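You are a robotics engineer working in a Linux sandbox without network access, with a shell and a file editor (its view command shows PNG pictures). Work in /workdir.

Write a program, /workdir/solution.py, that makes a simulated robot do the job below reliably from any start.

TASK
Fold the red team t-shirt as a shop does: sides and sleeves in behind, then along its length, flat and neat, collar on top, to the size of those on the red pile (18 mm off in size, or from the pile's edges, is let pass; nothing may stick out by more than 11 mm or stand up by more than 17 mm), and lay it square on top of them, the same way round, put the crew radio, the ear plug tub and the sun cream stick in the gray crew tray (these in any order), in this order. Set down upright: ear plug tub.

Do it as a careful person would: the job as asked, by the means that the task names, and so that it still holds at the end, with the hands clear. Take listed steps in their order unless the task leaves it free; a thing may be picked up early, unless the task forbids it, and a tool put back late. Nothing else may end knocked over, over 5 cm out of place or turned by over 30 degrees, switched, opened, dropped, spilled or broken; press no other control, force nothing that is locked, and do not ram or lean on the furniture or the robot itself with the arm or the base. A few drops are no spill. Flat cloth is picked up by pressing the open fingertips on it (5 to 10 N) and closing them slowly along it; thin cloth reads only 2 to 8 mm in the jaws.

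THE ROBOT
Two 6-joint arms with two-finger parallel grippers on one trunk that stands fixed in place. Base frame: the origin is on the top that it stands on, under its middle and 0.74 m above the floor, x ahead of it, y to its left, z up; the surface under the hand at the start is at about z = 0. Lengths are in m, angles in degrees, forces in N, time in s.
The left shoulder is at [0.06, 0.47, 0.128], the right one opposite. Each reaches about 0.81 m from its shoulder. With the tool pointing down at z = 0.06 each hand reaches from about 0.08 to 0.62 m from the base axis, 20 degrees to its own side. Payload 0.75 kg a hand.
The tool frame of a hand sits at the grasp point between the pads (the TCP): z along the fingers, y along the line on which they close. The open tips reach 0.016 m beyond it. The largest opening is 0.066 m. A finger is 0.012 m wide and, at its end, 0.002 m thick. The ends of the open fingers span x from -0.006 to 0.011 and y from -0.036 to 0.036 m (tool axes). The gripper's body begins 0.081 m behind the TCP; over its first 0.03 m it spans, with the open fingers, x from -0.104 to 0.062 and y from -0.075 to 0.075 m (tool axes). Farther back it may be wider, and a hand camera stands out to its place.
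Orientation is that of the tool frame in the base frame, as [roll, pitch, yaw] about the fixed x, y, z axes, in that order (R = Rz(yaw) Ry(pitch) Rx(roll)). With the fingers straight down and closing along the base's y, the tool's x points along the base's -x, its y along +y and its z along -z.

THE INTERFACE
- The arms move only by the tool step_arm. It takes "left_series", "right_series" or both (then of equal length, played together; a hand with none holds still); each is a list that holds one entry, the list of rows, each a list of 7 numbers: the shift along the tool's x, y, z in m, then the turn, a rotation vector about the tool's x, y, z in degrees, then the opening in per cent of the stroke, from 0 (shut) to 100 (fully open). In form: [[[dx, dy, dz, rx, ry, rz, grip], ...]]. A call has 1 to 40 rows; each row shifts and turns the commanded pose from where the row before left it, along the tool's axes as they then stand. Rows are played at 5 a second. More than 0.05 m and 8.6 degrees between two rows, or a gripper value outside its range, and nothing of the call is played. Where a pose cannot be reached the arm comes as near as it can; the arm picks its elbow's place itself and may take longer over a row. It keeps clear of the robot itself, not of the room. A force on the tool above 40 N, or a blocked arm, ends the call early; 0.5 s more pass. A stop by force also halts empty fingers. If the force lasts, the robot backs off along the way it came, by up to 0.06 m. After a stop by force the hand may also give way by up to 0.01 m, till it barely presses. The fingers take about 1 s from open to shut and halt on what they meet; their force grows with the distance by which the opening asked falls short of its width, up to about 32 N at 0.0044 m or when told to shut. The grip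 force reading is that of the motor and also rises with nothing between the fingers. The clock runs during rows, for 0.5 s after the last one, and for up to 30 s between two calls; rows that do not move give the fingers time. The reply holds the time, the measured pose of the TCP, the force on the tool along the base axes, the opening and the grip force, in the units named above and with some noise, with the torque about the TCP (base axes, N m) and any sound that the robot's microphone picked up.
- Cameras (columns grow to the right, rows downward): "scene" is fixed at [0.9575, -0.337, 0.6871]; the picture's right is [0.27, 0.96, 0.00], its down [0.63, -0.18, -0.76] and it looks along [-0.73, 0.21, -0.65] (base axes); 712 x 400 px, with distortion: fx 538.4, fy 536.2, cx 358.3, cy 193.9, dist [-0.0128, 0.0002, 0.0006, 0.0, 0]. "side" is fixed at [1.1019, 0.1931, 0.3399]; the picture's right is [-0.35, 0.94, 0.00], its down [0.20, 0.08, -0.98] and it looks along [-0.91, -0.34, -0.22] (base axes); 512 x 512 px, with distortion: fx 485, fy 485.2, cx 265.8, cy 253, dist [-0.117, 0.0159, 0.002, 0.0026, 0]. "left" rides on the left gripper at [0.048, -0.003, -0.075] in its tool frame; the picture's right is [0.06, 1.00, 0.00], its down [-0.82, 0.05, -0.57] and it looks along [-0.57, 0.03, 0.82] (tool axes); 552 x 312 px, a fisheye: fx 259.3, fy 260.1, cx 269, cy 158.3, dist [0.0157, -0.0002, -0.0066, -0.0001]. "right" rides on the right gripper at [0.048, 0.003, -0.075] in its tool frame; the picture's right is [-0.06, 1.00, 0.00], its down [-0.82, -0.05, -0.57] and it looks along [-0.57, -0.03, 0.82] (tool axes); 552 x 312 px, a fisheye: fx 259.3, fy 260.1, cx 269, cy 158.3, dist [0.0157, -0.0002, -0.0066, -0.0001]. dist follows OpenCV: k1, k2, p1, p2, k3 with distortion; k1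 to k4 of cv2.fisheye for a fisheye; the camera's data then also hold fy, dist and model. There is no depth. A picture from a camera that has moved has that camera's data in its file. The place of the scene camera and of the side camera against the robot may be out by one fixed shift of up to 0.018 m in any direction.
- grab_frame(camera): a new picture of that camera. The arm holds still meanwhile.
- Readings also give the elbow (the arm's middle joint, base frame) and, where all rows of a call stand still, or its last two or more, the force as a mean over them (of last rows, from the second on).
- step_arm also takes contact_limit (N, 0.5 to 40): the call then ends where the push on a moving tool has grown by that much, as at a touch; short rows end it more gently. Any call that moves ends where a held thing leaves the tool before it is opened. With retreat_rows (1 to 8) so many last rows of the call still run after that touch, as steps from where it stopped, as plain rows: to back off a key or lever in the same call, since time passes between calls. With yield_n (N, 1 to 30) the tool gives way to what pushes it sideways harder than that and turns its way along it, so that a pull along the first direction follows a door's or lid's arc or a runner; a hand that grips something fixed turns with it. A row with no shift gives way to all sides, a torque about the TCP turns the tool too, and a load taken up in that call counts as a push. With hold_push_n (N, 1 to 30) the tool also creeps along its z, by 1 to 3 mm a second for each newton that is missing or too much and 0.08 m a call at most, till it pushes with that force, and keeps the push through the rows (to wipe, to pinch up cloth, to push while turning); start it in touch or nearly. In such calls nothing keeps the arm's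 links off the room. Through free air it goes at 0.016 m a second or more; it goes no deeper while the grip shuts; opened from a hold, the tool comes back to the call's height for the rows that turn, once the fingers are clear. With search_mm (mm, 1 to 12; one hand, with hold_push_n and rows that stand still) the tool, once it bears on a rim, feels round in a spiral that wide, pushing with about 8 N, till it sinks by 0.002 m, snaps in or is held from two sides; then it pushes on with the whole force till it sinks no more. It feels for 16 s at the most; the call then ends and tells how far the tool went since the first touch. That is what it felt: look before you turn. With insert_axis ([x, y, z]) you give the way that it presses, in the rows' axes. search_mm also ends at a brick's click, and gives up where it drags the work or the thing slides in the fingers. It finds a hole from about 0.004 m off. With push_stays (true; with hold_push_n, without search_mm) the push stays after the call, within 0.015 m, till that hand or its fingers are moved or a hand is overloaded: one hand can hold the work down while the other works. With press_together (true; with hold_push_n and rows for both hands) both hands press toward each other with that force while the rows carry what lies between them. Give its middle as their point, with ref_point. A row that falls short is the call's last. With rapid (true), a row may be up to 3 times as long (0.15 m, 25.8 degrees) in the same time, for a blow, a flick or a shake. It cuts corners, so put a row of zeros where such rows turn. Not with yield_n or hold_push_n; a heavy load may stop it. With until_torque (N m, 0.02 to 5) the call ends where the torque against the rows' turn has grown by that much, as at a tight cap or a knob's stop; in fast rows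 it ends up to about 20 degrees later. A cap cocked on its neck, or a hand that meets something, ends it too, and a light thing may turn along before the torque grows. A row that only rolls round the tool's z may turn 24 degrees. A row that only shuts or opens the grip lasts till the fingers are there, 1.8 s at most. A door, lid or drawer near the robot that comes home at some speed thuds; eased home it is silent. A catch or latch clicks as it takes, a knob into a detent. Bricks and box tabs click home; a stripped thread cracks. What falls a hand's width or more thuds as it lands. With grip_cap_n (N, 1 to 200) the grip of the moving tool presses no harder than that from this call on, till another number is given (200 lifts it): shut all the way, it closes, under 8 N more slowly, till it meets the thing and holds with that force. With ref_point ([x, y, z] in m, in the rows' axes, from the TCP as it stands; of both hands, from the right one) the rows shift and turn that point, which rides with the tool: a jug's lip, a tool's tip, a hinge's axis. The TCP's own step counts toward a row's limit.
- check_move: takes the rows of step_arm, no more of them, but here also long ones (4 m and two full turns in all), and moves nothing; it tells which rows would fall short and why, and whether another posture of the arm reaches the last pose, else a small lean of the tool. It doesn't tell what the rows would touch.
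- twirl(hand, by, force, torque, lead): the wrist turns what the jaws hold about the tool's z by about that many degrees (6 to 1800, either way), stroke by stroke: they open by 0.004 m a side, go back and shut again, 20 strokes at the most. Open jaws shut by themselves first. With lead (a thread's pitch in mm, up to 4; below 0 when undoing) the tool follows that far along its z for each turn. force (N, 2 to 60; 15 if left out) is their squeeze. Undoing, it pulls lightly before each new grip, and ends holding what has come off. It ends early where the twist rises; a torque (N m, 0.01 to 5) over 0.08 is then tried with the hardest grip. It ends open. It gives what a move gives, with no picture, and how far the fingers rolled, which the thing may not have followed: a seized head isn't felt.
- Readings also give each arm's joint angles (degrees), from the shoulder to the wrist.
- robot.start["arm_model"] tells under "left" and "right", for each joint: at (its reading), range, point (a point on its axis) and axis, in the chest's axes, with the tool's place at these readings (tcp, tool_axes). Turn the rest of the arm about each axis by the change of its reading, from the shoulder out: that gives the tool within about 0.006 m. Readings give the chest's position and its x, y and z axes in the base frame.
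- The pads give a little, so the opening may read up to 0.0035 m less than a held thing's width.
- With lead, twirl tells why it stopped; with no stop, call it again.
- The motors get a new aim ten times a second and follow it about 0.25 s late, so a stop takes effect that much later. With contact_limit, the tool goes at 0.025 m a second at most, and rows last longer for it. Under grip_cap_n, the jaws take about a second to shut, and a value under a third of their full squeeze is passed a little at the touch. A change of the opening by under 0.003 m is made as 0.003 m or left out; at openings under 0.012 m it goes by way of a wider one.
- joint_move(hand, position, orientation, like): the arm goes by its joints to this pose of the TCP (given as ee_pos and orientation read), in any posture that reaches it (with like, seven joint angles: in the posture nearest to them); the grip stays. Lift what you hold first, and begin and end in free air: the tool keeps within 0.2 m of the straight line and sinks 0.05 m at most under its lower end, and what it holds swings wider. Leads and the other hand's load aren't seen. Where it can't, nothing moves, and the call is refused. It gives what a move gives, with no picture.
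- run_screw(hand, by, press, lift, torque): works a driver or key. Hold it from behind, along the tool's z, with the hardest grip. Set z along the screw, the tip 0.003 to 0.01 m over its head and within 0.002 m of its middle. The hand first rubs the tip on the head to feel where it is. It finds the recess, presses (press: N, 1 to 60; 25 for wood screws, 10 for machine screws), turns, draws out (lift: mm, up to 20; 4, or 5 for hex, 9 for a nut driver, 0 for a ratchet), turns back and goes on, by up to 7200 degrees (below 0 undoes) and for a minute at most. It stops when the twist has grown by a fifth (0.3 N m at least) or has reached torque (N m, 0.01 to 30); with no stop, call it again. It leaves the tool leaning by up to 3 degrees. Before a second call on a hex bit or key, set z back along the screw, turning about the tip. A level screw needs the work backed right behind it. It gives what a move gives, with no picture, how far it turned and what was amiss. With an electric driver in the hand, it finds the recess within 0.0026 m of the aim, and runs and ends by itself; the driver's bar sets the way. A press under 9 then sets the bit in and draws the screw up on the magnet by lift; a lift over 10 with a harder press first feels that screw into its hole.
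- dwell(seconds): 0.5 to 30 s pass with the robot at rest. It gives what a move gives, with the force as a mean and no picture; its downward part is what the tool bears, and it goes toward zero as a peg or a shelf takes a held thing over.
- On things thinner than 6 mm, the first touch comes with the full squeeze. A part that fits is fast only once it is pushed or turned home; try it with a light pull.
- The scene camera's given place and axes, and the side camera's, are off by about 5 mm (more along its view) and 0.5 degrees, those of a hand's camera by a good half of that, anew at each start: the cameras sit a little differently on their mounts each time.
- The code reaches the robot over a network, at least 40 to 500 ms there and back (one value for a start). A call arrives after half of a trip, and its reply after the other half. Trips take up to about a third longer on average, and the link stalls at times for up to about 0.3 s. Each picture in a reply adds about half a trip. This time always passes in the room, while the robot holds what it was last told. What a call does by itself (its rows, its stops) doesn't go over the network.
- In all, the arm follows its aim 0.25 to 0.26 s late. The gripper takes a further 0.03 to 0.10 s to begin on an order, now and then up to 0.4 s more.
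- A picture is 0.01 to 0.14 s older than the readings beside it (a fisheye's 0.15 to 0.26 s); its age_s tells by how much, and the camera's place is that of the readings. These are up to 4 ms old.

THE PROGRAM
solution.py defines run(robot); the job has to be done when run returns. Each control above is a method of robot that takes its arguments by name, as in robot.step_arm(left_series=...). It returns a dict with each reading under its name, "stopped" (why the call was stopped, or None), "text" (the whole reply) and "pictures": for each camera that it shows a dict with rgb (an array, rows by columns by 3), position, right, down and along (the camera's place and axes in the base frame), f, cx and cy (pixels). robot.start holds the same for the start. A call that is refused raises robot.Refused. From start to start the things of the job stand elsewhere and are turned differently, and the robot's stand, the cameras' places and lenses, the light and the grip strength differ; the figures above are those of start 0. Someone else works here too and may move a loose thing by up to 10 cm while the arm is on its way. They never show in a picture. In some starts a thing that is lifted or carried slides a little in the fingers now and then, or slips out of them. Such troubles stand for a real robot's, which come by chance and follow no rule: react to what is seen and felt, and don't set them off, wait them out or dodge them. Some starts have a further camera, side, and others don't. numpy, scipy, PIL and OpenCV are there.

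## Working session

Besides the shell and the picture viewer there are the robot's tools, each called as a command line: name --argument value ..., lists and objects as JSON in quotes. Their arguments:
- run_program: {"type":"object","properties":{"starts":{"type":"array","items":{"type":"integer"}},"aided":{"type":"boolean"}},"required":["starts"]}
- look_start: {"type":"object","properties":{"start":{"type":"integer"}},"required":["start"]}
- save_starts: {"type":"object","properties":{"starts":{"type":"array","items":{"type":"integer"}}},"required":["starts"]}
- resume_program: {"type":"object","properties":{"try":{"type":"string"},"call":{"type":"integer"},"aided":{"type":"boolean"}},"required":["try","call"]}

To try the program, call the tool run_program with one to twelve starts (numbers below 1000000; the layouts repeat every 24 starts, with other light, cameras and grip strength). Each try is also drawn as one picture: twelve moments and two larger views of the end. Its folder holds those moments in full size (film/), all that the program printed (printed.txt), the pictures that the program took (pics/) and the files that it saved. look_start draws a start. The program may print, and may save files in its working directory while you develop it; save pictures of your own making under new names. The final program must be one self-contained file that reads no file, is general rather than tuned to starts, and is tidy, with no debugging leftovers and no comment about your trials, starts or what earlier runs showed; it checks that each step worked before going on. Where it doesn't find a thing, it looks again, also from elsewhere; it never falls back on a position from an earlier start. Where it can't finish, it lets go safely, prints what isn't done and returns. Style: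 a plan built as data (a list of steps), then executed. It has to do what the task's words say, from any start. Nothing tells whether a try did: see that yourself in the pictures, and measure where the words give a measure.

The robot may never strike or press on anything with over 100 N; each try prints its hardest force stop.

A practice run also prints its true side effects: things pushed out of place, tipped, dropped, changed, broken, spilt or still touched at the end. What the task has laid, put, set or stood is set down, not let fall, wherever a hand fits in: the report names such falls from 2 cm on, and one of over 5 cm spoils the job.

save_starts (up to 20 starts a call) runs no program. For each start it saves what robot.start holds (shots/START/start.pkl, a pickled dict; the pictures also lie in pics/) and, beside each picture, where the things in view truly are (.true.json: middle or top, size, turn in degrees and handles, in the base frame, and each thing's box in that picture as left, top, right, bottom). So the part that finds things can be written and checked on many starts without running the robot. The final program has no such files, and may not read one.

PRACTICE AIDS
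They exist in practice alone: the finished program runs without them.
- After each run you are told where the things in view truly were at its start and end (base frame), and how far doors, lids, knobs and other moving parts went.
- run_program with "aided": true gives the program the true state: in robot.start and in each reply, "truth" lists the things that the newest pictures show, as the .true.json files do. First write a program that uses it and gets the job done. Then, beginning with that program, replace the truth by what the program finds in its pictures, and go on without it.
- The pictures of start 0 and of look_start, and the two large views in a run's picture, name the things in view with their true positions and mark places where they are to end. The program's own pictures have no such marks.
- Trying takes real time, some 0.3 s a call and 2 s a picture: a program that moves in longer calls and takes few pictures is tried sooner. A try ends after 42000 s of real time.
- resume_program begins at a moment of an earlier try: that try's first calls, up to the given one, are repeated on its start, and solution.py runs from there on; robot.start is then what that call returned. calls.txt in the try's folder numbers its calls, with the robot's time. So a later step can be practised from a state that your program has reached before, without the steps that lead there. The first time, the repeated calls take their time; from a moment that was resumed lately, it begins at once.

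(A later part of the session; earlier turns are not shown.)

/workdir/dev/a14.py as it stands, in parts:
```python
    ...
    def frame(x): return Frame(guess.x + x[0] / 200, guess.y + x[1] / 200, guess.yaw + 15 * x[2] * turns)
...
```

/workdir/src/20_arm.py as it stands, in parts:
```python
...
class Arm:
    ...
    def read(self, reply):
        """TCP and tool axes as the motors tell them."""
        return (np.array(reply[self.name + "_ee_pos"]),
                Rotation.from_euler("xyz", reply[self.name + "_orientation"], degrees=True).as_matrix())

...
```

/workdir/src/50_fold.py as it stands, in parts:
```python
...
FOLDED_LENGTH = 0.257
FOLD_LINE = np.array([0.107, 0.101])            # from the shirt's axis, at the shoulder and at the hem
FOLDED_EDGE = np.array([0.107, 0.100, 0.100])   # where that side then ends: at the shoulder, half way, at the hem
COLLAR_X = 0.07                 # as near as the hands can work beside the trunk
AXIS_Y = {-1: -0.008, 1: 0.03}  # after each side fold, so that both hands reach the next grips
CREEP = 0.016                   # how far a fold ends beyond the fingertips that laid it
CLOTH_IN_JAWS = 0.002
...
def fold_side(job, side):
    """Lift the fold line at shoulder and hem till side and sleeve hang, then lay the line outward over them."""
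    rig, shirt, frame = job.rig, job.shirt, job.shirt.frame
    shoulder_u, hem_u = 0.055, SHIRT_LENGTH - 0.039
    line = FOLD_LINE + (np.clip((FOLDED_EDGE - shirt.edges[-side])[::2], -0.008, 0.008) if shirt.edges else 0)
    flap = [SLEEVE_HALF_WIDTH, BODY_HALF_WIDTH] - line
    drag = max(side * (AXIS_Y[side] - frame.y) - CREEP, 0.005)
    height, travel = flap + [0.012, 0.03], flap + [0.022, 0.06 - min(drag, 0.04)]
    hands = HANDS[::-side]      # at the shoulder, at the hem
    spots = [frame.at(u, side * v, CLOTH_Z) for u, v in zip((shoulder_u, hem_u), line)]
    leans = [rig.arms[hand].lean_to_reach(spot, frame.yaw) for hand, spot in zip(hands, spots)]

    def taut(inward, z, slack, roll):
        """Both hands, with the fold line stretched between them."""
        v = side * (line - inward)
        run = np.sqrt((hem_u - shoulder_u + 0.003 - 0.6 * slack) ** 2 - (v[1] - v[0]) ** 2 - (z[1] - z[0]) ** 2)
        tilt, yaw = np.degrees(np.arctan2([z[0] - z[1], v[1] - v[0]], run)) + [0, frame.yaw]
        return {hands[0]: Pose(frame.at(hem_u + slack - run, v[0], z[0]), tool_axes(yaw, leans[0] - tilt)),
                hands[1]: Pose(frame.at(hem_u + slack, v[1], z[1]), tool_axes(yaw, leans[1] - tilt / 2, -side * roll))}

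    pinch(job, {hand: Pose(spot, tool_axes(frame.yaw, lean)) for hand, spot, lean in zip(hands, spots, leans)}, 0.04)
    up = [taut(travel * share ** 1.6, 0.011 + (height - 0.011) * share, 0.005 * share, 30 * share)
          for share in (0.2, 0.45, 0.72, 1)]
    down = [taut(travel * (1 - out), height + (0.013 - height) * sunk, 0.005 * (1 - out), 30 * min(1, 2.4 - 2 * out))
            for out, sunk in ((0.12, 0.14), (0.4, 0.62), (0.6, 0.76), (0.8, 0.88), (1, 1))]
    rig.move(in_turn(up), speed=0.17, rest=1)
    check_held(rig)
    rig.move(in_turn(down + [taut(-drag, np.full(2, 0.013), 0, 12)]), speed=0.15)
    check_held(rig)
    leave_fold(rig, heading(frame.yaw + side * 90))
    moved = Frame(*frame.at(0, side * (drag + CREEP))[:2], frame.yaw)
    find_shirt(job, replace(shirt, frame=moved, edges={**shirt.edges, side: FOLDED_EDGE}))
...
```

```bash
cd /workdir && cat dev/runner.py dev/b.sh dev/lg.sh dev/go.sh dev/dry.py; ls runs | tail -12; cat runs/048_start105/log.txt | head -80
```

```text
# ======================= dev runner =======================
import pickle, json, time, sys
from numpy import array
np.set_printoptions(linewidth=200, suppress=True, precision=4)
T0 = time.time(); VIEWS = []; CK = None; ONLY = None; STOP = None; SNAP = True; VERBOSE = True; SIDES = ('length', 'lay')
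LOG = open('log.txt', 'w')
def P(*a):
    print(*a, file=LOG, flush=True)
    if str(a[0]).startswith(('Not done', '== end', '   STOP', '   REFUSED')): print(*a, flush=True)
def mm(x): return np.round(np.asarray(x, float) * 1e3).astype(int).tolist()
def fr(f): return f'({f.x*1e3:.0f},{f.y*1e3:.0f},{f.yaw:.1f})' if f else 'None'
def sh(s): return f'{fr(s.frame)} len {s.length*1e3:.0f} skew {s.skew*1e3:.0f} ' + ' '.join(f'{k}:{mm(v)}' for k, v in s.edges.items())
class Counted:
    def __init__(s, robot, n=0): s._r = robot; s.n = n; s.start = robot.start; s.Refused = robot.Refused; s.truth = robot.start.get('truth')
    def __getattr__(s, name):
        f = getattr(s._r, name)
        def g(*a, **k):
            s.n += 1
            try: r = f(*a, **k)
            except s._r.Refused as e: P('   REFUSED', name, e); raise
            if r.get('truth'): s.truth = r['truth']
            if r.get('stopped') or 'out of reach' in r['text']: P('   STOP', s.n, name, r.get('stopped'), '|', r['text'][:300].replace('\n', ' '))
            if r.get('sound') or r.get('heard'): P('   SOUND', s.n, r.get('sound') or r.get('heard'))
            return r
        return g
def say(rig, tag, hands=HANDS):
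    L = rig.reply
    P(f"   {tag} #{rig.robot.n} t={L['time_s']:.1f} " + ' | '.join(f"{h[0]} {mm(rig.where(h).tip)} e{mm(rig.where(h).tip-rig.arms[h].pose.tip)} F{np.round(L[h+'_ft_force']).astype(int).tolist()} w{L[h+'_width']*1e3:.1f}" for h in hands))
def _wrap():
    g = globals()
    look0, play0, fs0, fp0, st0, mo0 = Rig.look, Rig.play, g['fit_shirt'], g['fit_place'], g['spot_thing'], g['match_outline']
    def look(rig, camera):
        v = look0(rig, camera); p, A = v.place(); c = dict(v.picture); c['position'] = p; c['right'], c['down'], c['along'] = A.T; c['name'] = camera; c['truth'] = rig.robot.truth; c['call'] = rig.robot.n
        VIEWS.append(c); return v
    def play(rig, rows, **o):
        r = play0(rig, rows, **o)
        if VERBOSE and min(p[-1].tip[2] for p in rows.values()) < 0.075 or any(rig.arms[h].pose.opening == 0 for h in rows): say(rig, sys._getframe(3).f_code.co_name[:10] if sys._getframe(2).f_code.co_name == 'move' else sys._getframe(2).f_code.co_name[:10], list(rows))
        return r
    def fs(views, guess):
        f = fs0(views, guess); P(f'   shirt guess {sh(guess)}\n   shirt fit   {sh(f.values)} misfit {f.misfit:.1f} seen {f.seen:.2f} [view {len(VIEWS)-1}]'); return f
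    def fp(views, colour, outline, guess):
        f = fp0(views, colour, outline, guess); P(f"   {'pile' if colour is RED else 'tray'} guess {fr(guess)} fit {fr(f.values)} misfit {f.misfit:.1f} seen {f.seen:.2f} [view {len(VIEWS)-1}]"); return f
    def st(view, thing):
        r = st0(view, thing); P(f"   spot {thing.name} {fr(r.frame) + ('' if r.shape is thing.shapes[0] else ' LYING') if r else None} [view {len(VIEWS)-1}]"); return r
    def mo(*a, **k):
        r = mo0(*a, **k); P(f'   match {fr(r[0])} {r[1]:.2f}'); return r
    Rig.look, Rig.play, g['fit_shirt'], g['fit_place'], g['spot_thing'], g['match_outline'] = look, play, fs, fp, st, mo
def snap(rig, cams=('scene', 'side')):
    for c in cams:
        if c in rig.robot.start['pictures'] or c == 'scene':
            try: rig.look(c)
            except rig.robot.Refused: pass
def save(job, name, done):
    rig = job.rig
    with np.printoptions(precision=17, suppress=False):
        d = dict(call=rig.robot.n, done=sorted(x for x in done if x), scene=rig.scene_errors.tolist(), job={k: repr(getattr(job, k)) for k in ('shirt', 'pile', 'pile_home')})
    for h, a in rig.arms.items():
        d[h] = dict(errors=a.errors.tolist(), aim=[x.tolist() for x in a.aim], pose=[a.pose.tip.tolist(), a.pose.axes.tolist(), float(a.pose.opening)], trend=a.trend.tolist())
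    json.dump(d, open(f'ck_{name}.json', 'w'))
def load(job, d):
    rig = job.rig; rig.scene_errors = np.array(d['scene'])
    for h, a in rig.arms.items():
        e = d[h]; a.errors = np.array(e['errors']); a.aim = tuple(np.array(x) for x in e['aim']); a.pose = Pose(np.array(e['pose'][0]), np.array(e['pose'][1]), e['pose'][2]); a.trend = np.array(e['trend'])
    for k, v in d['job'].items(): setattr(job, k, eval(v))
def truths(rig):
    for t in rig.robot.truth or []:
        if t['name'] == 'red team t-shirt': P('   TRUE shirt corners', [mm(p) for p in t['corners']], 'own', [mm(p) for p in t['own_corners']], 'neck', mm(t['neck']), 'top', t['top_z'])
        elif any(k in t['name'] for k in ('folded', 'pile', 'tray', 'radio', 'tub', 'stick')) and 'centre' in t: P('   TRUE', t['name'], mm(t['centre']), t.get('yaw'), t.get('tilt', ''))
def run(robot):
    _wrap()
    job, done = Job(Rig(Counted(robot, CK['call'] if CK else 0))), {None}
    if CK: load(job, CK); done |= set(CK['done'])
    for step in PLAN:
        if step.name in done or (ONLY and step.name not in ONLY): continue
        if step.needs not in done and not ONLY: P('Not done:', step.what); continue
        P(f"== {step.name} t={job.rig.reply['time_s']:.0f} real={time.time()-T0:.0f} call={job.rig.robot.n}"); VIEWS.clear(); ok = True
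        try:
            step.action(job, *step.arguments); done.add(step.name)
        except (Failed, robot.Refused) as trouble:
            P(f'Not done: {step.what} ({trouble})'); ok = False; snap(job.rig); let_go(job.rig)
        finally:
            if step.name in SIDES and job.shirt: sides(job)
            if SNAP and step.name not in ('shirt', 'pile', 'stick', 'tub', 'radio'): snap(job.rig); truths(job.rig)
            pickle.dump(VIEWS, open(step.name + '.pkl', 'wb')); save(job, step.name, done)
        if step.name == 'shirt' and ok: P('   open shirt', sh(job.shirt))
        if step.name == STOP or (not ok and STOP): break
    P(f"== end t={job.rig.reply['time_s']:.0f} real={time.time()-T0:.0f} call={job.rig.robot.n}")
def sides(job, near=True):
    """low views of the shirt from both sides and from the collar end"""
    rig, s = job.rig, job.shirt; f = s.frame; z = s.level + 0.035
    mid = min(s.length, 0.3) / 2
    try:
        look_from(rig, {h: Pose(f.at(mid, a.side * 0.22, z + 0.12), tool_axes(f.yaw - 90 * a.side, 0), STROKE) for h, a in rig.arms.items()})
        look_from(rig, {h: Pose(f.at(mid, a.side * 0.19, z + 0.03), tool_axes(f.yaw - 90 * a.side, 25), STROKE) for h, a in rig.arms.items()})
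        rig.move({h: [Pose(f.at(mid, a.side * 0.22, z + 0.14))] for h, a in rig.arms.items()}, speed=TRAVEL)
        rig.park()
        if s.level:
            look_from(rig, {'left': Pose(f.at(-0.10, 0, z + 0.1), tool_axes(f.yaw, 0), STROKE)})
            look_from(rig, {'left': Pose(f.at(-0.09, 0, z + 0.03), tool_axes(f.yaw, 22), STROKE)})
            rig.move({'left': [Pose(f.at(-0.09, 0, z + 0.15))]}, speed=TRAVEL); rig.park(['left'])
    except Failed as e: P('   sides failed', e)
#!/bin/bash
# b.sh 'settings' [checkpoint.json] [extra.py]
cd /workdir
cat src/[0-9]*.py dev/runner.py > solution.py
if [ -n "$2" ]; then echo "CK = json.loads(r'''$(cat $2)''')" >> solution.py; python3 -c "import json;print('resume at call',json.load(open('$2'))['call'])"; fi
echo "$1" >> solution.py
if [ -n "$3" ]; then cat $3 >> solution.py; fi
python3 -m py_compile solution.py; date
#!/bin/bash
# compact log of a run folder (default newest)
cd /workdir; D=${1:-runs/$(ls runs | tail -1)}
grep -v "TRUE \(crew\|ear\|sun\|gray\)\|push_pile\|shirt guess\|draw_near" $D/log.txt | cut -c1-190 | sed '/== stick/q' | awk '/^== /{s=$2} !(/TRUE folded/ && s!="lay" && s!="return" && s!="fetch") && !(/TRUE shirt/ && s=="fetch")'
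#!/bin/bash
# go.sh cols H items... : show the newest run
cd /workdir; date; R=$(ls runs | tail -1 | cut -c1-3); rm -f view/a.png; python3 dev/sv.py $R "$@"
import glob, json, sys, os
exec(''.join(open(f).read() for f in sorted(glob.glob('/workdir/src/[0-9]*.py'))))
np.set_printoptions(linewidth=200, suppress=True, precision=3)
LIM = np.array([(-175, 175), (-104, 70), (2, 178), (-175, 175), (-105, 126), (-175, 175)])
def layout(s):
    T = sum((json.load(open(f))['things'] for f in glob.glob(f'/workdir/shots/{s}/pics/*.true.json')), [])
    sh = [t for t in T if t['name'] == 'red team t-shirt'][0]; p = max((t for t in T if 'folded' in t['name']), key=lambda t: t['centre'][2], default={'centre': {0: (.33,.53), 3: (.40,.48), 7: (.45,.5), 9: (.37,.53), 11: (.4,.5), 14: (.35,.42), 21: (.36,.52)}.get(s), 'yaw': {0: 117, 9: 72}.get(s, 95)})
    return Frame(sh['own_corners'][0][0] - SHIRT_LENGTH, sh['centre'][1], 0), Frame(*p['centre'][:2], p['yaw'] - 90), T
class Dry(Rig):
    def __init__(s):
        s.arms = {n: Arm(n) for n in HANDS}; s.log = []
        for a in s.arms.values(): a.pose = a.rest_pose
    def where(s, h): p = s.arms[h].pose; return p._replace(tip=p.tip)
    def width(s, h): return 0.006
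    def jump(s, h, p): s.arms[h].pose = p
    def look(s, c): return None
    def play(s, rows, **o):
        for h, poses in rows.items():
            a = s.arms[h]
            for p in poses:
                r = a.within_reach(p); q = a.joints_for(r); s.log.append((h, q, np.linalg.norm(turn_of(r.axes.T @ p.axes)), r)); a.pose = r
def find_shirt(job, expected): job.shirt = expected; return expected
def find_pile(job):
    global PUSHES; look_over(job.rig, job.pile); PUSHES.append(f'({job.pile.x:.2f},{job.pile.y:.2f},{job.pile.yaw:.0f})'); return job.pile
PUSHES = []
def feel_table(rig): return dict.fromkeys(HANDS, 0.004)
def fit_shirt(views, guess): return Fit(guess, 0.5, 1)
if __name__ == '__main__':
  for s in (list(map(int, sys.argv[1:])) or range(24)):
    F, Pl, T = layout(s); job = Job(Dry(), Shirt(F), Pl, Pl); out = []
    for step in PLAN:
        if step.name in ('shirt', 'pile', 'stick', 'tub', 'radio', 'tray'): continue
        job.rig.log = []
        try: step.action(job, *step.arguments)
        except Failed as e: out.append(f'{step.name} FAILED {e}'); break
        for h in HANDS:
            L = [l for l in job.rig.log if l[0] == h]
            if not L: continue
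            Q = np.array([l[1] for l in L]); m = np.minimum(Q - LIM[:, 0], LIM[:, 1] - Q).min(0); tilt = max(l[2] for l in L); jumpq = np.abs(np.diff(Q, axis=0)).max() if len(Q) > 1 else 0
            if m.min() < 2 or tilt > 30 or jumpq > 25: out.append(f'{step.name}/{h[0]} q{m.argmin()+1}:{m.min():.0f} tilt {tilt:.0f} dq {jumpq:.0f}')
        if step.name in ('length',): out.append(f'pkg({job.shirt.frame.x:.3f},{job.shirt.frame.y:.3f})')
        if step.name in ('fetch', 'return'): out.append('\n    ' + step.name + ''.join(PUSHES)); PUSHES.clear()
    print(s, f'x0 {F.x:.3f} y {F.y:.2f} pile({Pl.x:.3f},{Pl.y:.3f},{Pl.yaw:.0f})', '; '.join(out), flush=True)
039_start47
040_start15
041_start100
041_start101
041_start102
042_start101
043_start101
044_start101
045_start105
046_start105
047_start105
048_start105
== right t=74 real=1 call=56
   shirt guess (77,98,-0.6) len 501 skew -0 
   shirt fit   (76,99,-0.7) len 502 skew 0  misfit 0.2 seen 0.55 [view 1]
   pinch #60 t=79.7 l [130, -11, 25] e[-1, -2, 0] F[0, -2, 2] w40.0 | r [542, -9, 27] e[1, -2, 2] F[2, 2, 2] w40.0
   pinch #61 t=93.3 l [130, -9, 11] e[-1, 0, 0] F[1, -4, -4] w4.4 | r [539, -7, 10] e[-1, 1, -1] F[1, 2, -4] w3.1
   fold_side #62 t=96.1 l [156, 191, 191] e[-1, 0, 0] F[3, -7, 2] w4.4 | r [545, 94, 107] e[-2, 0, -4] F[-3, -4, 0] w3.1
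   fold_side #63 t=99.7 l [129, -99, 13] e[2, 1, 0] F[-1, 14, 0] w4.4 | r [541, -96, 15] e[2, 2, 2] F[7, 8, -3] w3.1
   shirt guess (76,-8,-0.6) len 501 skew -0 -1:[107, 100, 100]
   shirt fit   (72,-5,-0.7) len 502 skew -2 -1:[110, 98, 96] misfit 0.9 seen 0.81 [view 3]
   TRUE shirt corners [[566, 175, 5], [179, 268, 2], [109, -115, 3], [557, -107, 19]] own [[553, -92, 2], [566, 175, 5], [179, 268, 2], [165, 37, 1]] neck [86, -7, 2] top 0.021
   TRUE crew radio [572, -193, 15] 92.0 0
   TRUE ear plug tub [528, -337, 23] 80.0 0
   TRUE sun cream stick [548, -406, 35] 70.0 0
   TRUE gray crew tray [385, -300, 15] 90.0 0
   TRUE folded team t-shirt [359, 529, 31] 73.0 0
   TRUE folded team t-shirt [360, 527, 10] 71.0 0
== left t=109 real=234 call=70
   shirt guess (72,-5,-0.7) len 502 skew -2 -1:[110, 98, 96]
   shirt fit   (73,-6,-0.4) len 499 skew 3 -1:[124, 102, 110] misfit 0.8 seen 0.66 [view 1]
   pinch #74 t=114.9 r [126, 98, 27] e[-2, 0, 2] F[1, 1, 4] w40.0 | l [536, 96, 21] e[-2, 2, -4] F[-12, 11, -1] w39.8
   pinch #75 t=119.7 r [127, 99, 10] e[-1, 1, -1] F[1, 3, -4] w3.1 | l [536, 94, 10] e[-1, 0, -1] F[4, -4, -4] w3.5
   fold_side #76 t=122.5 r [150, -107, 194] e[1, -1, 0] F[4, 8, 2] w3.1 | l [539, -26, 110] e[-2, -1, 3] F[-4, 2, -3] w3.3
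   fold_side #77 t=125.7 r [127, 115, 14] e[2, -2, 1] F[-2, -15, -1] w3.1 | l [535, 111, 15] e[-3, -2, 2] F[11, -9, -3] w3.3
   shirt guess (72,30,-0.7) len 502 skew -2 -1:[110, 98, 96] 1:[107, 100, 100]
   shirt fit   (76,27,-1.2) len 488 skew 2 -1:[107, 104, 109] 1:[109, 100, 111] misfit 1.4 seen 0.88 [view 3]
   TRUE shirt corners [[106, 137, 16], [102, -76, 1], [543, -100, 10], [557, 123, 22]] own [[549, -84, 2], [556, 81, 1], [164, -21, 6], [172, 69, 1]] neck [87, 35, 2] top 0.025
   TRUE crew radio [572, -193, 15] 92.0 0
   TRUE ear plug tub [528, -337, 23] 80.0 0
   TRUE sun cream stick [548, -406, 35] 70.0 0
   TRUE gray crew tray [385, -300, 15] 90.0 0
   TRUE folded team t-shirt [359, 529, 31] 73.0 0
   TRUE folded team t-shirt [360, 527, 10] 71.0 0
== length t=135 real=429 call=84
   shirt guess (76,27,-1.2) len 488 skew 2 -1:[107, 104, 109] 1:[109, 100, 111]
   shirt fit   (74,39,-2.7) len 483 skew -11 -1:[119, 76, 123] 1:[101, 112, 105] misfit 0.8 seen 0.14 [view 1]
   pinch #88 t=139.1 l [333, 101, 26] e[-2, 0, 1] F[2, 0, 3] w49.5 | r [332, -61, 27] e[1, 1, 2] F[1, 2, 3] w49.9
   pinch #89 t=144.3 l [333, 100, 12] e[-2, -1, 1] F[0, 0, -6] w6.6 | r [330, -61, 12] e[-2, 1, 1] F[0, 2, -4] w4.4
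   fold_lengt #90 t=148.7 l [313, 103, 21] e[-5, -1, 1] F[-5, 3, 2] w6.6 | r [314, -64, 20] e[-1, 1, 0] F[-4, -5, 2] w4.4
   shirt guess (86,26,-1.2) len 247 skew 0 -1:[109, 107, 106] 1:[111, 106, 102]
   shirt fit   (91,33,-4.7) len 243 skew -10 -1:[94, 119, 99] 1:[99, 108, 105] misfit 1.7 seen 0.96 [view 3]
   look_from #99 t=162.3 l [226, 212, 67] e[-2, 0, 2] F[1, -1, 4] w66.0 | r [194, -167, 65] e[-2, 0, 0] F[0, 0, 3] w65.8
   TRUE shirt corners [[121, 131, 17], [116, -78, 1], [328, -76, 12], [325, 117, 16]] own [[279, -84, 1], [273, 86, 1], [179, -25, 5], [192, 63, 8]] neck [101, 30, 2] top 0.046
   TRUE crew radio [572, -193, 15] 92.0 0
   TRUE ear plug tub [528, -337, 23] 80.0 0
   TRUE sun cream stick [548, -406, 35] 70.0 0
   TRUE gray crew tray [385, -300, 15] 90.0 0
   TRUE folded team t-shirt [359, 529, 31] 73.0 0
   TRUE folded team t-shirt [360, 527, 10] 71.0 0
== fetch t=167 real=585 call=105
   pile guess (370,525,-17.3) fit (370,525,-17.3) misfit 1.0 seen 0.94 [view 0]
   push_pile #108 t=174.6 l [379, 653, 5] e[-2, 0, 0] F[1, 1, 4] w66.0
   push_pile #109 t=179.0 l [330, 485, 8] e[1, 5, 3] F[4, 6, 4] w66.0
   push_pile #110 t=180.0 l [330, 480, 8] e[2, 5, 3] F[5, 6, 4] w66.0
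   pile guess (363,376,2.7) fit (360,372,1.0) misfit 0.6 seen 0.94 [view 1]
   push_pile #114 t=189.2 l [357, 494, 6] e[-1, 0, 1] F[1, 0, 3] w66.0
   push_pile #115 t=192.4 l [364, 396, 5] e[-1, 2, 0] F[-8, 2, 3] w65.8
   push_pile #116 t=193.4 l [363, 392, 5] e[-1, 2, 0] F[-1, 2, 0] w66.0
   pile guess (367,291,0.3) fit (359,287,-1.7) misfit 0.7 seen 0.93 [view 2]
   push_pile #120 t=201.1 l [217, 287, 6] e[1, -1, 1] F[0, -1, 3] w66.0
   push_pile #121 t=204.3 l [380, 285, 4] e[-5, 0, -1] F[-12, 6, 8] w66.0
   push_pile #122 t=205.3 l [382, 284, 4] e[-8, -1, -1] F[-20, 8, 15] w66.0
   pile guess (507,287,-0.7) fit (504,283,-1.7) misfit 0.8 seen 0.96 [view 3]
   push_pile #126 t=212.8 l [513, 403, 5] e[-2, -1, 0] F[0, 1, 6] w65.8
   push_pile #127 t=216.0 l [499, 237, 6] e[-1, 2, 1] F[-6, 3, 2] w66.0
   push_pile #128 t=217.0 l [500, 235, 5] e[0, 3, 0] F[-8, 3, 2] w66.0
   pile guess (492,133,-1.7) fit (488,131,-3.4) misfit 1.0 seen 0.92 [view 4]
   push_pile #132 t=224.9 l [501, 252, 9] e[0, 0, 4] F[1, 0, 2] w66.0
   push_pile #133 t=228.1 l [489, 106, 5] e[-1, 4, 0] F[-8, 6, 0] w66.0
   push_pile #134 t=229.1 l [489, 102, 6] e[0, 4, 1] F[-8, 7, 1] w66.0
   pile guess (477,1,-4.5) fit (472,-2,-6.0) misfit 1.2 seen 0.65 [view 5]
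   TRUE shirt corners [[121, 131, 17], [116, -78, 1], [328, -76, 12], [325, 117, 16]] own [[279, -84, 1], [273, 86, 1], [179, -25, 5], [192, 63, 8]] neck [101, 30, 2] top 0.046
   TRUE crew radio [572, -193, 15] 92.0 0
   TRUE ear plug tub [528, -337, 23] 80.0 0
   TRUE sun cream stick [548, -406, 35] 70.0 0
   TRUE gray crew tray [385, -300, 15] 90.0 0
== lay t=235 real=647 call=140
   shirt guess (91,33,-4.7) len 243 skew -10 -1:[94, 119, 99] 1:[99, 108, 105]
   shirt fit   (91,33,-4.9) len 244 skew -11 -1:[92, 120, 98] 1:[99, 107, 105] misfit 2.1 seen 0.85 [view 1]
   shirt guess (91,33,-4.9) len 244 skew -11 -1:[92, 120, 98] 1:[99, 107, 105]
   shirt fit   (89,27,-3.4) len 247 skew -8 -1:[98, 120, 99] 1:[103, 110, 104] misfit 0.5 seen 0.37 [view 3]
```

```bash
cd /workdir && sed -n '/^def fold_side/,/^# The stroke/p' src_old2/50_fold.py | head -60; grep -n "FOLD_LINE\|AXIS_Y\|FOLDED_EDGE" src_old2/50_fold.py | head; echo; grep -A14 "== right" runs/042_start101/log.txt | cut -c1-220; grep -A12 "== left" runs/042_start101/log.txt | cut -c1-220; echo 047; grep -A9 "== right" runs/047_start105/log.txt | cut -c1-220; grep -A9 "== left" runs/047_start105/log.txt | cut -c1-220
```

```text
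def fold_side(job, side):
    """Lift the fold line at shoulder and hem till side and sleeve hang, then lay the line outward over them."""
    rig, shirt, frame = job.rig, job.shirt, job.shirt.frame
    shoulder_u, hem_u = 0.055, SHIRT_LENGTH - 0.039
    line = np.full(2, FOLD_LINE)
    if -side in shirt.edges:
        line += np.clip(FOLD_LINE + 0.003 - shirt.edge(-side, [shoulder_u, hem_u]), -0.008, 0.008)
        drag = side * (STRIP_Y - frame.y) - CREEP
    else:
        drag = -side * frame.y
    drag = max(drag, 0.005)
    flap = [SLEEVE_HALF_WIDTH, BODY_HALF_WIDTH] - line
    height, travel = flap + [0.012, 0.03], flap + [0.022, 0.06]
    hands = HANDS[::-side]      # at the shoulder, at the hem
    spots = [frame.at(u, side * v, CLOTH_Z) for u, v in zip((shoulder_u, hem_u), line)]
    leans = [rig.arms[hand].lean_to_reach(spot, frame.yaw) for hand, spot in zip(hands, spots)]

    def taut(inward, z, slack, roll):
        """Both hands, with the fold line stretched between them."""
        v = side * (line - inward)
        run = np.sqrt((hem_u - shoulder_u + 0.003) ** 2 - (v[1] - v[0]) ** 2 - (z[1] - z[0]) ** 2)
        tilt, yaw = np.degrees(np.arctan2([z[0] - z[1], v[1] - v[0]], run)) + [0, frame.yaw]
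        return {hands[0]: Pose(frame.at(hem_u + slack - run, v[0], z[0]), tool_axes(yaw, leans[0] - tilt)),
                hands[1]: Pose(frame.at(hem_u + slack, v[1], z[1]), tool_axes(yaw, leans[1] - tilt / 2, -side * roll))}

    pinch(rig, {hand: Pose(spot, tool_axes(frame.yaw, lean)) for hand, spot, lean in zip(hands, spots, leans)}, 0.036)
    up = [taut((travel - drag) * share ** 1.6, 0.011 + (height - 0.011) * share, 0.005 * share, 30 * share)
          for share in (0.2, 0.45, 0.72, 1)]
    down = [taut(travel * (1 - out) - drag, height + (0.013 - height) * sunk, 0.005 * (1 - out), 30 * min(1, 2.4 - 2 * out))
            for out, sunk in ((0.12, 0.14), (0.4, 0.62), (0.6, 0.76), (0.8, 0.88), (1, 1))]
    rig.move(in_turn(up), speed=0.17, rest=1)
    check_held(rig)
    rig.move(in_turn(down), speed=0.15)
    check_held(rig)
    leave_fold(rig, heading(frame.yaw + side * 90))
    moved = Frame(*frame.at(0, side * (drag + CREEP))[:2], frame.yaw)
    find_shirt(job, replace(shirt, frame=moved, edges={**shirt.edges, side: np.linspace(*line, 3) + 0.003}))


# The stroke that lays the upper half over the lower one: the fold's way along the shirt, and its height.
4:FOLD_LINE = 0.097               # of a side fold from the shirt's axis; the folds spread a little afterwards
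55:    line = np.full(2, FOLD_LINE)
57:        line += np.clip(FOLD_LINE + 0.003 - shirt.edge(-side, [shoulder_u, hem_u]), -0.008, 0.008)

== right t=79 real=72 call=48
   pinch #50 t=83.3 l [130, -49, 25] e[0, -3, 0] F[-1, 0, 3] w35.9 | r [536, -47, 27] e[-4, -2, 2] F[2, 2, 2] w35.9
   pinch #51 t=87.9 l [131, -46, 11] e[1, 0, 0] F[0, -2, -4] w3.9 | r [538, -45, 11] e[-2, 1, 0] F[2, 2, -4] w3.1
   fold_side #52 t=91.0 l [147, 113, 201] e[0, 0, 1] F[3, -8, 0] w3.9 | r [541, 50, 113] e[-4, 2, -2] F[3, 3, -3] w2.7
   fold_side #53 t=94.3 l [129, -94, 13] e[2, 3, 0] F[-1, 13, -1] w3.9 | r [539, -96, 15] e[-1, 1, 2] F[-3, -3, 2] w2.7
   shirt guess (75,-16,0.0) len 504 skew 0 -1:[100, 100, 100]
   shirt fit   (74,-8,0.4) len 504 skew -3 -1:[97, 98, 101] misfit 0.6 seen 0.83 [view 1]
   TRUE shirt corners [[578, 175, 3], [189, 265, 2], [108, -104, 13], [577, -111, 7]] own [[580, -45, 2], [578, 175, 3], [189, 265, 2], [189, 51, 2]] neck [98, -12, 2] top 0.02
   TRUE crew radio [503, -244, 15] 109.0 0
   TRUE ear plug tub [556, -337, 23] 82.0 0
   TRUE sun cream stick [512, -410, 35] 86.0 0
   TRUE gray crew tray [335, -350, 15] 90.0 0
   TRUE folded team t-shirt [386, 475, 31] 94.0 0
   TRUE folded team t-shirt [386, 469, 10] 92.0 0
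== left t=104 real=245 call=60
== left t=104 real=245 call=60
   pinch #62 t=111.8 r [125, 94, 27] e[-3, 2, 2] F[0, 1, 2] w35.9 | l [537, 91, 27] e[-1, 0, 2] F[2, -1, 3] w35.9
   pinch #63 t=116.5 r [126, 90, 12] e[-2, -2, 1] F[1, 3, -3] w5.1 | l [537, 90, 13] e[0, -1, 2] F[6, -5, -2] w4.7
   fold_side #64 t=119.7 r [141, -89, 199] e[-2, -2, 2] F[2, 6, 1] w5.1 | l [544, -30, 128] e[0, -2, 12] F[-13, 10, -2] w4.3
   fold_side #65 t=123.0 r [125, 119, 14] e[0, -1, 1] F[-1, -14, 1] w5.1 | l [536, 117, 14] e[-2, -1, 1] F[-9, 6, 0] w4.3
   shirt guess (73,35,0.4) len 504 skew -3 -1:[97, 98, 101] 1:[103, 101, 99]
   shirt fit   (77,33,-1.4) len 493 skew -1 -1:[97, 99, 111] 1:[96, 102, 110] misfit 1.1 seen 0.93 [view 1]
   TRUE shirt corners [[109, 130, 8], [104, -64, 11], [571, -93, 3], [572, 127, 6]] own [[578, -37, 2], [574, 59, 1], [182, -27, 12], [193, 90, 2]] neck [99, 27, 2] top 0.022
   TRUE crew radio [503, -244, 15] 109.0 0
   TRUE ear plug tub [556, -337, 23] 82.0 0
   TRUE sun cream stick [512, -410, 35] 86.0 0
   TRUE gray crew tray [335, -350, 15] 90.0 0
   TRUE folded team t-shirt [386, 475, 31] 94.0 0
047
== right t=74 real=63 call=56
   shirt guess (77,98,-0.6) len 501 skew -0 
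   shirt fit   (76,99,-0.7) len 502 skew 0  misfit 0.3 seen 0.50 [view 1]
   pinch #60 t=79.7 l [130, -9, 25] e[-1, -2, 0] F[0, -2, 2] w40.0 | r [541, 4, 28] e[1, -1, 3] F[1, 2, 2] w40.0
   pinch #61 t=84.7 l [130, -6, 10] e[-1, 1, -1] F[0, 0, -6] w3.3 | r [541, 5, 12] e[0, 0, 1] F[0, 1, -4] w2.9
   fold_side #62 t=87.3 l [142, 105, 191] e[1, 1, -1] F[3, -9, 2] w3.3 | r [545, 69, 123] e[-1, 0, -1] F[12, 17, 0] w2.9
   fold_side #63 t=90.6 l [128, -97, 13] e[1, 0, 0] F[-1, 15, 0] w3.3 | r [538, -84, 14] e[-2, 1, 1] F[6, 7, -3] w2.6
   shirt guess (76,-8,-0.6) len 501 skew -0 -1:[105, 100, 101]
   shirt fit   (71,-4,-1.0) len 504 skew -4 -1:[110, 91, 84] misfit 0.8 seen 0.80 [view 3]
   TRUE shirt corners [[566, 174, 3], [179, 269, 2], [103, -115, 11], [561, -95, 9]] own [[557, -8, 2], [566, 174, 3], [179, 269, 2], [158, -5, 1]] neck [87, -6, 2] top 0.021
== left t=100 real=199 call=70
   shirt guess (71,-4,-1.0) len 504 skew -4 -1:[110, 91, 84]
   shirt fit   (72,-6,-0.4) len 501 skew -1 -1:[122, 93, 92] misfit 1.1 seen 0.67 [view 1]
   pinch #74 t=105.8 r [125, 96, 28] e[-3, 0, 3] F[1, 1, 4] w39.6 | l [537, 84, 26] e[0, 0, 1] F[2, -1, 3] w40.0
   pinch #75 t=110.8 r [125, 97, 13] e[-2, 1, 2] F[1, 2, -3] w3.3 | l [536, 84, 10] e[-1, 0, -1] F[1, -2, -4] w3.1
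   fold_side #76 t=113.7 r [139, -95, 197] e[1, -1, 0] F[3, 8, 2] w3.1 | l [539, -44, 115] e[-1, -1, -1] F[-12, 10, -2] w3.1
   fold_side #77 t=116.8 r [127, 112, 13] e[3, -2, 0] F[0, 3, 1] w3.1 | l [536, 103, 13] e[-1, 1, 0] F[-9, 6, -1] w3.1
   shirt guess (71,30,-1.0) len 504 skew -4 -1:[110, 91, 84] 1:[105, 100, 101]
   shirt fit   (80,25,-0.0) len 491 skew -2 -1:[103, 95, 94] 1:[105, 92, 95] misfit 0.9 seen 0.98 [view 3]
   TRUE shirt corners [[561, 123, 11], [101, 128, 15], [99, -74, 9], [561, -66, 4]] own [[561, 13, 2], [562, 53, 1], [163, -27, 8], [163, 26, 1]] neck [91, 29, 2] top 0.025
```

```bash
cd /workdir && python3 - <<'E'
import re
p='src/50_fold.py'; s=open(p).read()
s=s.replace("FOLD_LINE = np.array([0.107, 0.101]) ","FOLD_LINE = np.array([0.108, 0.096]) ")
s=s.replace("FOLDED_EDGE = np.array([0.107, 0.100, 0.100])","FOLDED_EDGE = np.array([0.107, 0.101, 0.100])")
s=s.replace("AXIS_Y = {-1: -0.008, 1: 0.03}  # after each side fold, so that both hands reach the next grips\n",
"AXIS_Y = {-1: -0.016, 1: 0.03}  # after each side fold, so that both hands reach the next grips\nLAYING_DRAG = np.array([0.025, 0.045])          # keeps the body taut, off the flap, while that is laid\n")
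s=s.replace("""    drag = max(side * (AXIS_Y[side] - frame.y) - CREEP, 0.005)
    height, travel = flap + [0.012, 0.03], flap + [0.022, 0.06 - min(drag, 0.04)]
""","""    drag = max(side * (AXIS_Y[side] - frame.y) - CREEP, *LAYING_DRAG)
    height, travel = flap + [0.012, 0.035], flap + [0.022, 0.06]
""")
s=s.replace("up = [taut(travel * share ** 1.6,","up = [taut((travel - LAYING_DRAG) * share ** 1.6,")
s=s.replace("down = [taut(travel * (1 - out), height","down = [taut(travel * (1 - out) - LAYING_DRAG, height")
open(p,'w').write(s)
E
python3 dev/dry.py 2 1 9 13 | grep -v "^    "; dev/b.sh "STOP='tray'" runs/045_start105/ck_near.json
```

```text
2 x0 0.077 y 0.00 pile(0.406,0.400,-1) pkg(0.087,0.030); 
1 x0 0.077 y 0.05 pile(0.359,0.490,1) pkg(0.087,0.045); 
9 x0 0.127 y 0.10 pile(0.370,0.530,-18) pkg(0.080,0.045); 
13 x0 0.127 y 0.05 pile(0.477,0.426,-3) pkg(0.080,0.045); 
resume at call 56
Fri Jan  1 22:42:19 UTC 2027
```

resume_program --try "045_start105" --call 56

```text
start 105: the program ran to its end; ended at 159 s after 53 calls; force stops 0; side effects: none; picture: runs/049_start105/film.png
truly, at the start (base frame, m): red team t-shirt middle [0.371, 0.1, 0.002], its own corners (two of the hem, then the upper outer ends) [[0.631, -0.082, 0.002], [0.631, 0.282, 0.003], [0.244, 0.374, 0.003], [0.244, -0.174, 0.003]], the middle of its top edge [0.147, 0.1, 0.002], 100% lying open; crew radio middle [0.572, -0.193, 0.015], turned 92.0 degrees; gray crew tray top [0.385, -0.3, 0.004], turned 90.0 degrees; ear plug tub middle [0.528, -0.337, 0.023], turned 80.0 degrees; sun cream stick middle [0.548, -0.406, 0.035], turned 70.0 degrees; gray crew tray middle [0.385, -0.3, 0.015], turned 90.0 degrees
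truly, at the end (base frame, m): red team t-shirt middle [0.313, 0.041, 0.007], its own corners (two of the hem, then the upper outer ends) [[0.547, -0.002, 0.002], [0.549, 0.082, 0.001], [0.191, -0.007, 0.007], [0.19, 0.077, 0.001]], the middle of its top edge [0.11, 0.039, 0.002], 50% lying open; crew radio middle [0.572, -0.193, 0.015], turned 92.0 degrees; gray crew tray top [0.385, -0.3, 0.004], turned 90.0 degrees; ear plug tub middle [0.528, -0.337, 0.023], turned 80.0 degrees; sun cream stick middle [0.548, -0.406, 0.035], turned 70.0 degrees; gray crew tray middle [0.385, -0.3, 0.015], turned 90.0 degrees; folded team t-shirt middle [0.359, 0.529, 0.031], turned 73.0 degrees; folded team t-shirt middle [0.36, 0.527, 0.01], turned 71.0 degrees
   STOP 89 step_arm stopped in row 9 (right hand): the held thing left the tool; the commanded pose is now the measured one | time_s: 134.4 left_ee_pos: [0.328, 0.1332, 0.0192] left_orientation: [180.0, 33.0, 89.8] left_ft_force: [-1.6, 0.8, 2.0] left_wrist_torque: [0.07, -0.22, 0.04] left_width: 0.0152 left_grip_force: 0.0 left_joint angles: [40.4, 16.2, 0.0, 119.0, 50.6, 32.5, -90.6] left_elbow: [0.167, 0.3789, 0.3999] r
Not done: fold the shirt along its length (the move ended early: stopped in row 9 (right hand): the held thing left the tool; the commanded pose is now the measured one)
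== end t=159 real=552 call=109
```

```bash
cd /workdir && dev/lg.sh; B=0.0,0.7,-0.25,0.3 CR=0.07 dev/go.sh 3 330 right:-2,-1 left:-2,-1 length:-2,-1 lay:-2,-1 return:-2
```

```text
== right t=74 real=0 call=56
   shirt fit   (76,99,-0.7) len 502 skew 0  misfit 0.2 seen 0.55 [view 1]
   pinch #60 t=79.7 l [129, -12, 25] e[-1, -1, 0] F[0, -2, 2] w40.0 | r [542, -3, 27] e[1, -1, 2] F[0, 0, 2] w40.0
   pinch #61 t=84.9 l [130, -9, 9] e[-1, 1, -2] F[0, 0, -5] w4.2 | r [541, -1, 14] e[0, 1, 3] F[10, 15, -2] w3.1
   fold_side #62 t=87.7 l [148, 165, 189] e[-1, 1, 0] F[3, -7, 2] w4.2 | r [544, 98, 119] e[-2, 0, -2] F[-7, -10, -1] w3.1
   fold_side #63 t=91.3 l [129, -108, 13] e[2, 0, 0] F[-1, 15, 0] w4.2 | r [539, -98, 15] e[-1, 3, 2] F[7, 8, -3] w2.9
   shirt fit   (73,-15,-0.0) len 503 skew -4 -1:[114, 98, 95] misfit 0.9 seen 0.86 [view 3]
== left t=100 real=146 call=70
   shirt fit   (73,-16,0.2) len 500 skew 1 -1:[122, 101, 104] misfit 0.7 seen 0.68 [view 1]
   pinch #74 t=106.4 r [126, 85, 24] e[-1, -1, -1] F[0, 4, 2] w40.0 | l [536, 86, 27] e[-1, 0, 2] F[0, 0, 2] w40.0
   pinch #75 t=110.7 r [127, 86, 10] e[-1, 0, -1] F[0, 3, -4] w3.5 | l [536, 86, 9] e[-2, 0, -2] F[1, -1, -5] w4.0
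   fold_side #76 t=113.5 r [152, -97, 196] e[2, -2, -1] F[4, 9, 1] w3.5 | l [542, -10, 117] e[0, -1, 1] F[7, -6, -2] w3.7
   fold_side #77 t=117.0 r [128, 129, 12] e[3, -2, -1] F[0, -5, 2] w3.5 | l [535, 130, 15] e[-2, -1, 2] F[-4, 4, 1] w3.7
   shirt fit   (79,35,1.2) len 496 skew -5 -1:[111, 105, 103] 1:[111, 104, 103] misfit 1.3 seen 0.92 [view 3]
== length t=126 real=331 call=84
   shirt fit   (76,36,0.7) len 502 skew -5 -1:[111, 106, 102] 1:[110, 107, 101] misfit 0.5 seen 0.14 [view 1]
   pinch #88 t=130.5 l [333, 124, 26] e[-1, 0, 1] F[1, -1, 2] w49.9 | r [338, -44, 27] e[1, 0, 2] F[1, 0, 2] w49.9
   STOP 89 step_arm stopped in row 9 (right hand): the held thing left the tool; the commanded pose is now the measured one | time_s: 134.4 left_ee_pos: [0.328, 0.1332, 0.0192] left_orientat
   pinch #89 t=134.4 l [338, 119, 8] e[0, 0, 0] F[-2, 1, 2] w15.2 | r [341, -39, 10] e[0, 0, 0] F[-2, -2, 3] w15.4
Not done: fold the shirt along its length (the move ended early: stopped in row 9 (right hand): the held thing left the tool; the commanded pose is now the measured one)
   run #92 t=136.2 l [337, 119, 10] e[-1, 0, 0] F[3, -2, -4] w4.4
   raise_hand #93 t=137.6 l [337, 121, 9] e[0, 2, -1] F[2, -1, -3] w22.4
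   run #96 t=142.6 r [342, -38, 11] e[0, 1, 1] F[-1, 0, 2] w6.6
   raise_hand #97 t=144.2 r [342, -38, 11] e[0, 1, 1] F[1, 0, 0] w24.4
   look_from #103 t=153.7 l [225, 228, 66] e[0, 0, 1] F[0, -1, 3] w65.8 | r [231, -151, 65] e[-2, 1, 0] F[0, 0, 3] w66.0
== end t=159 real=552 call=109
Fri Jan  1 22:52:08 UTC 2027
```

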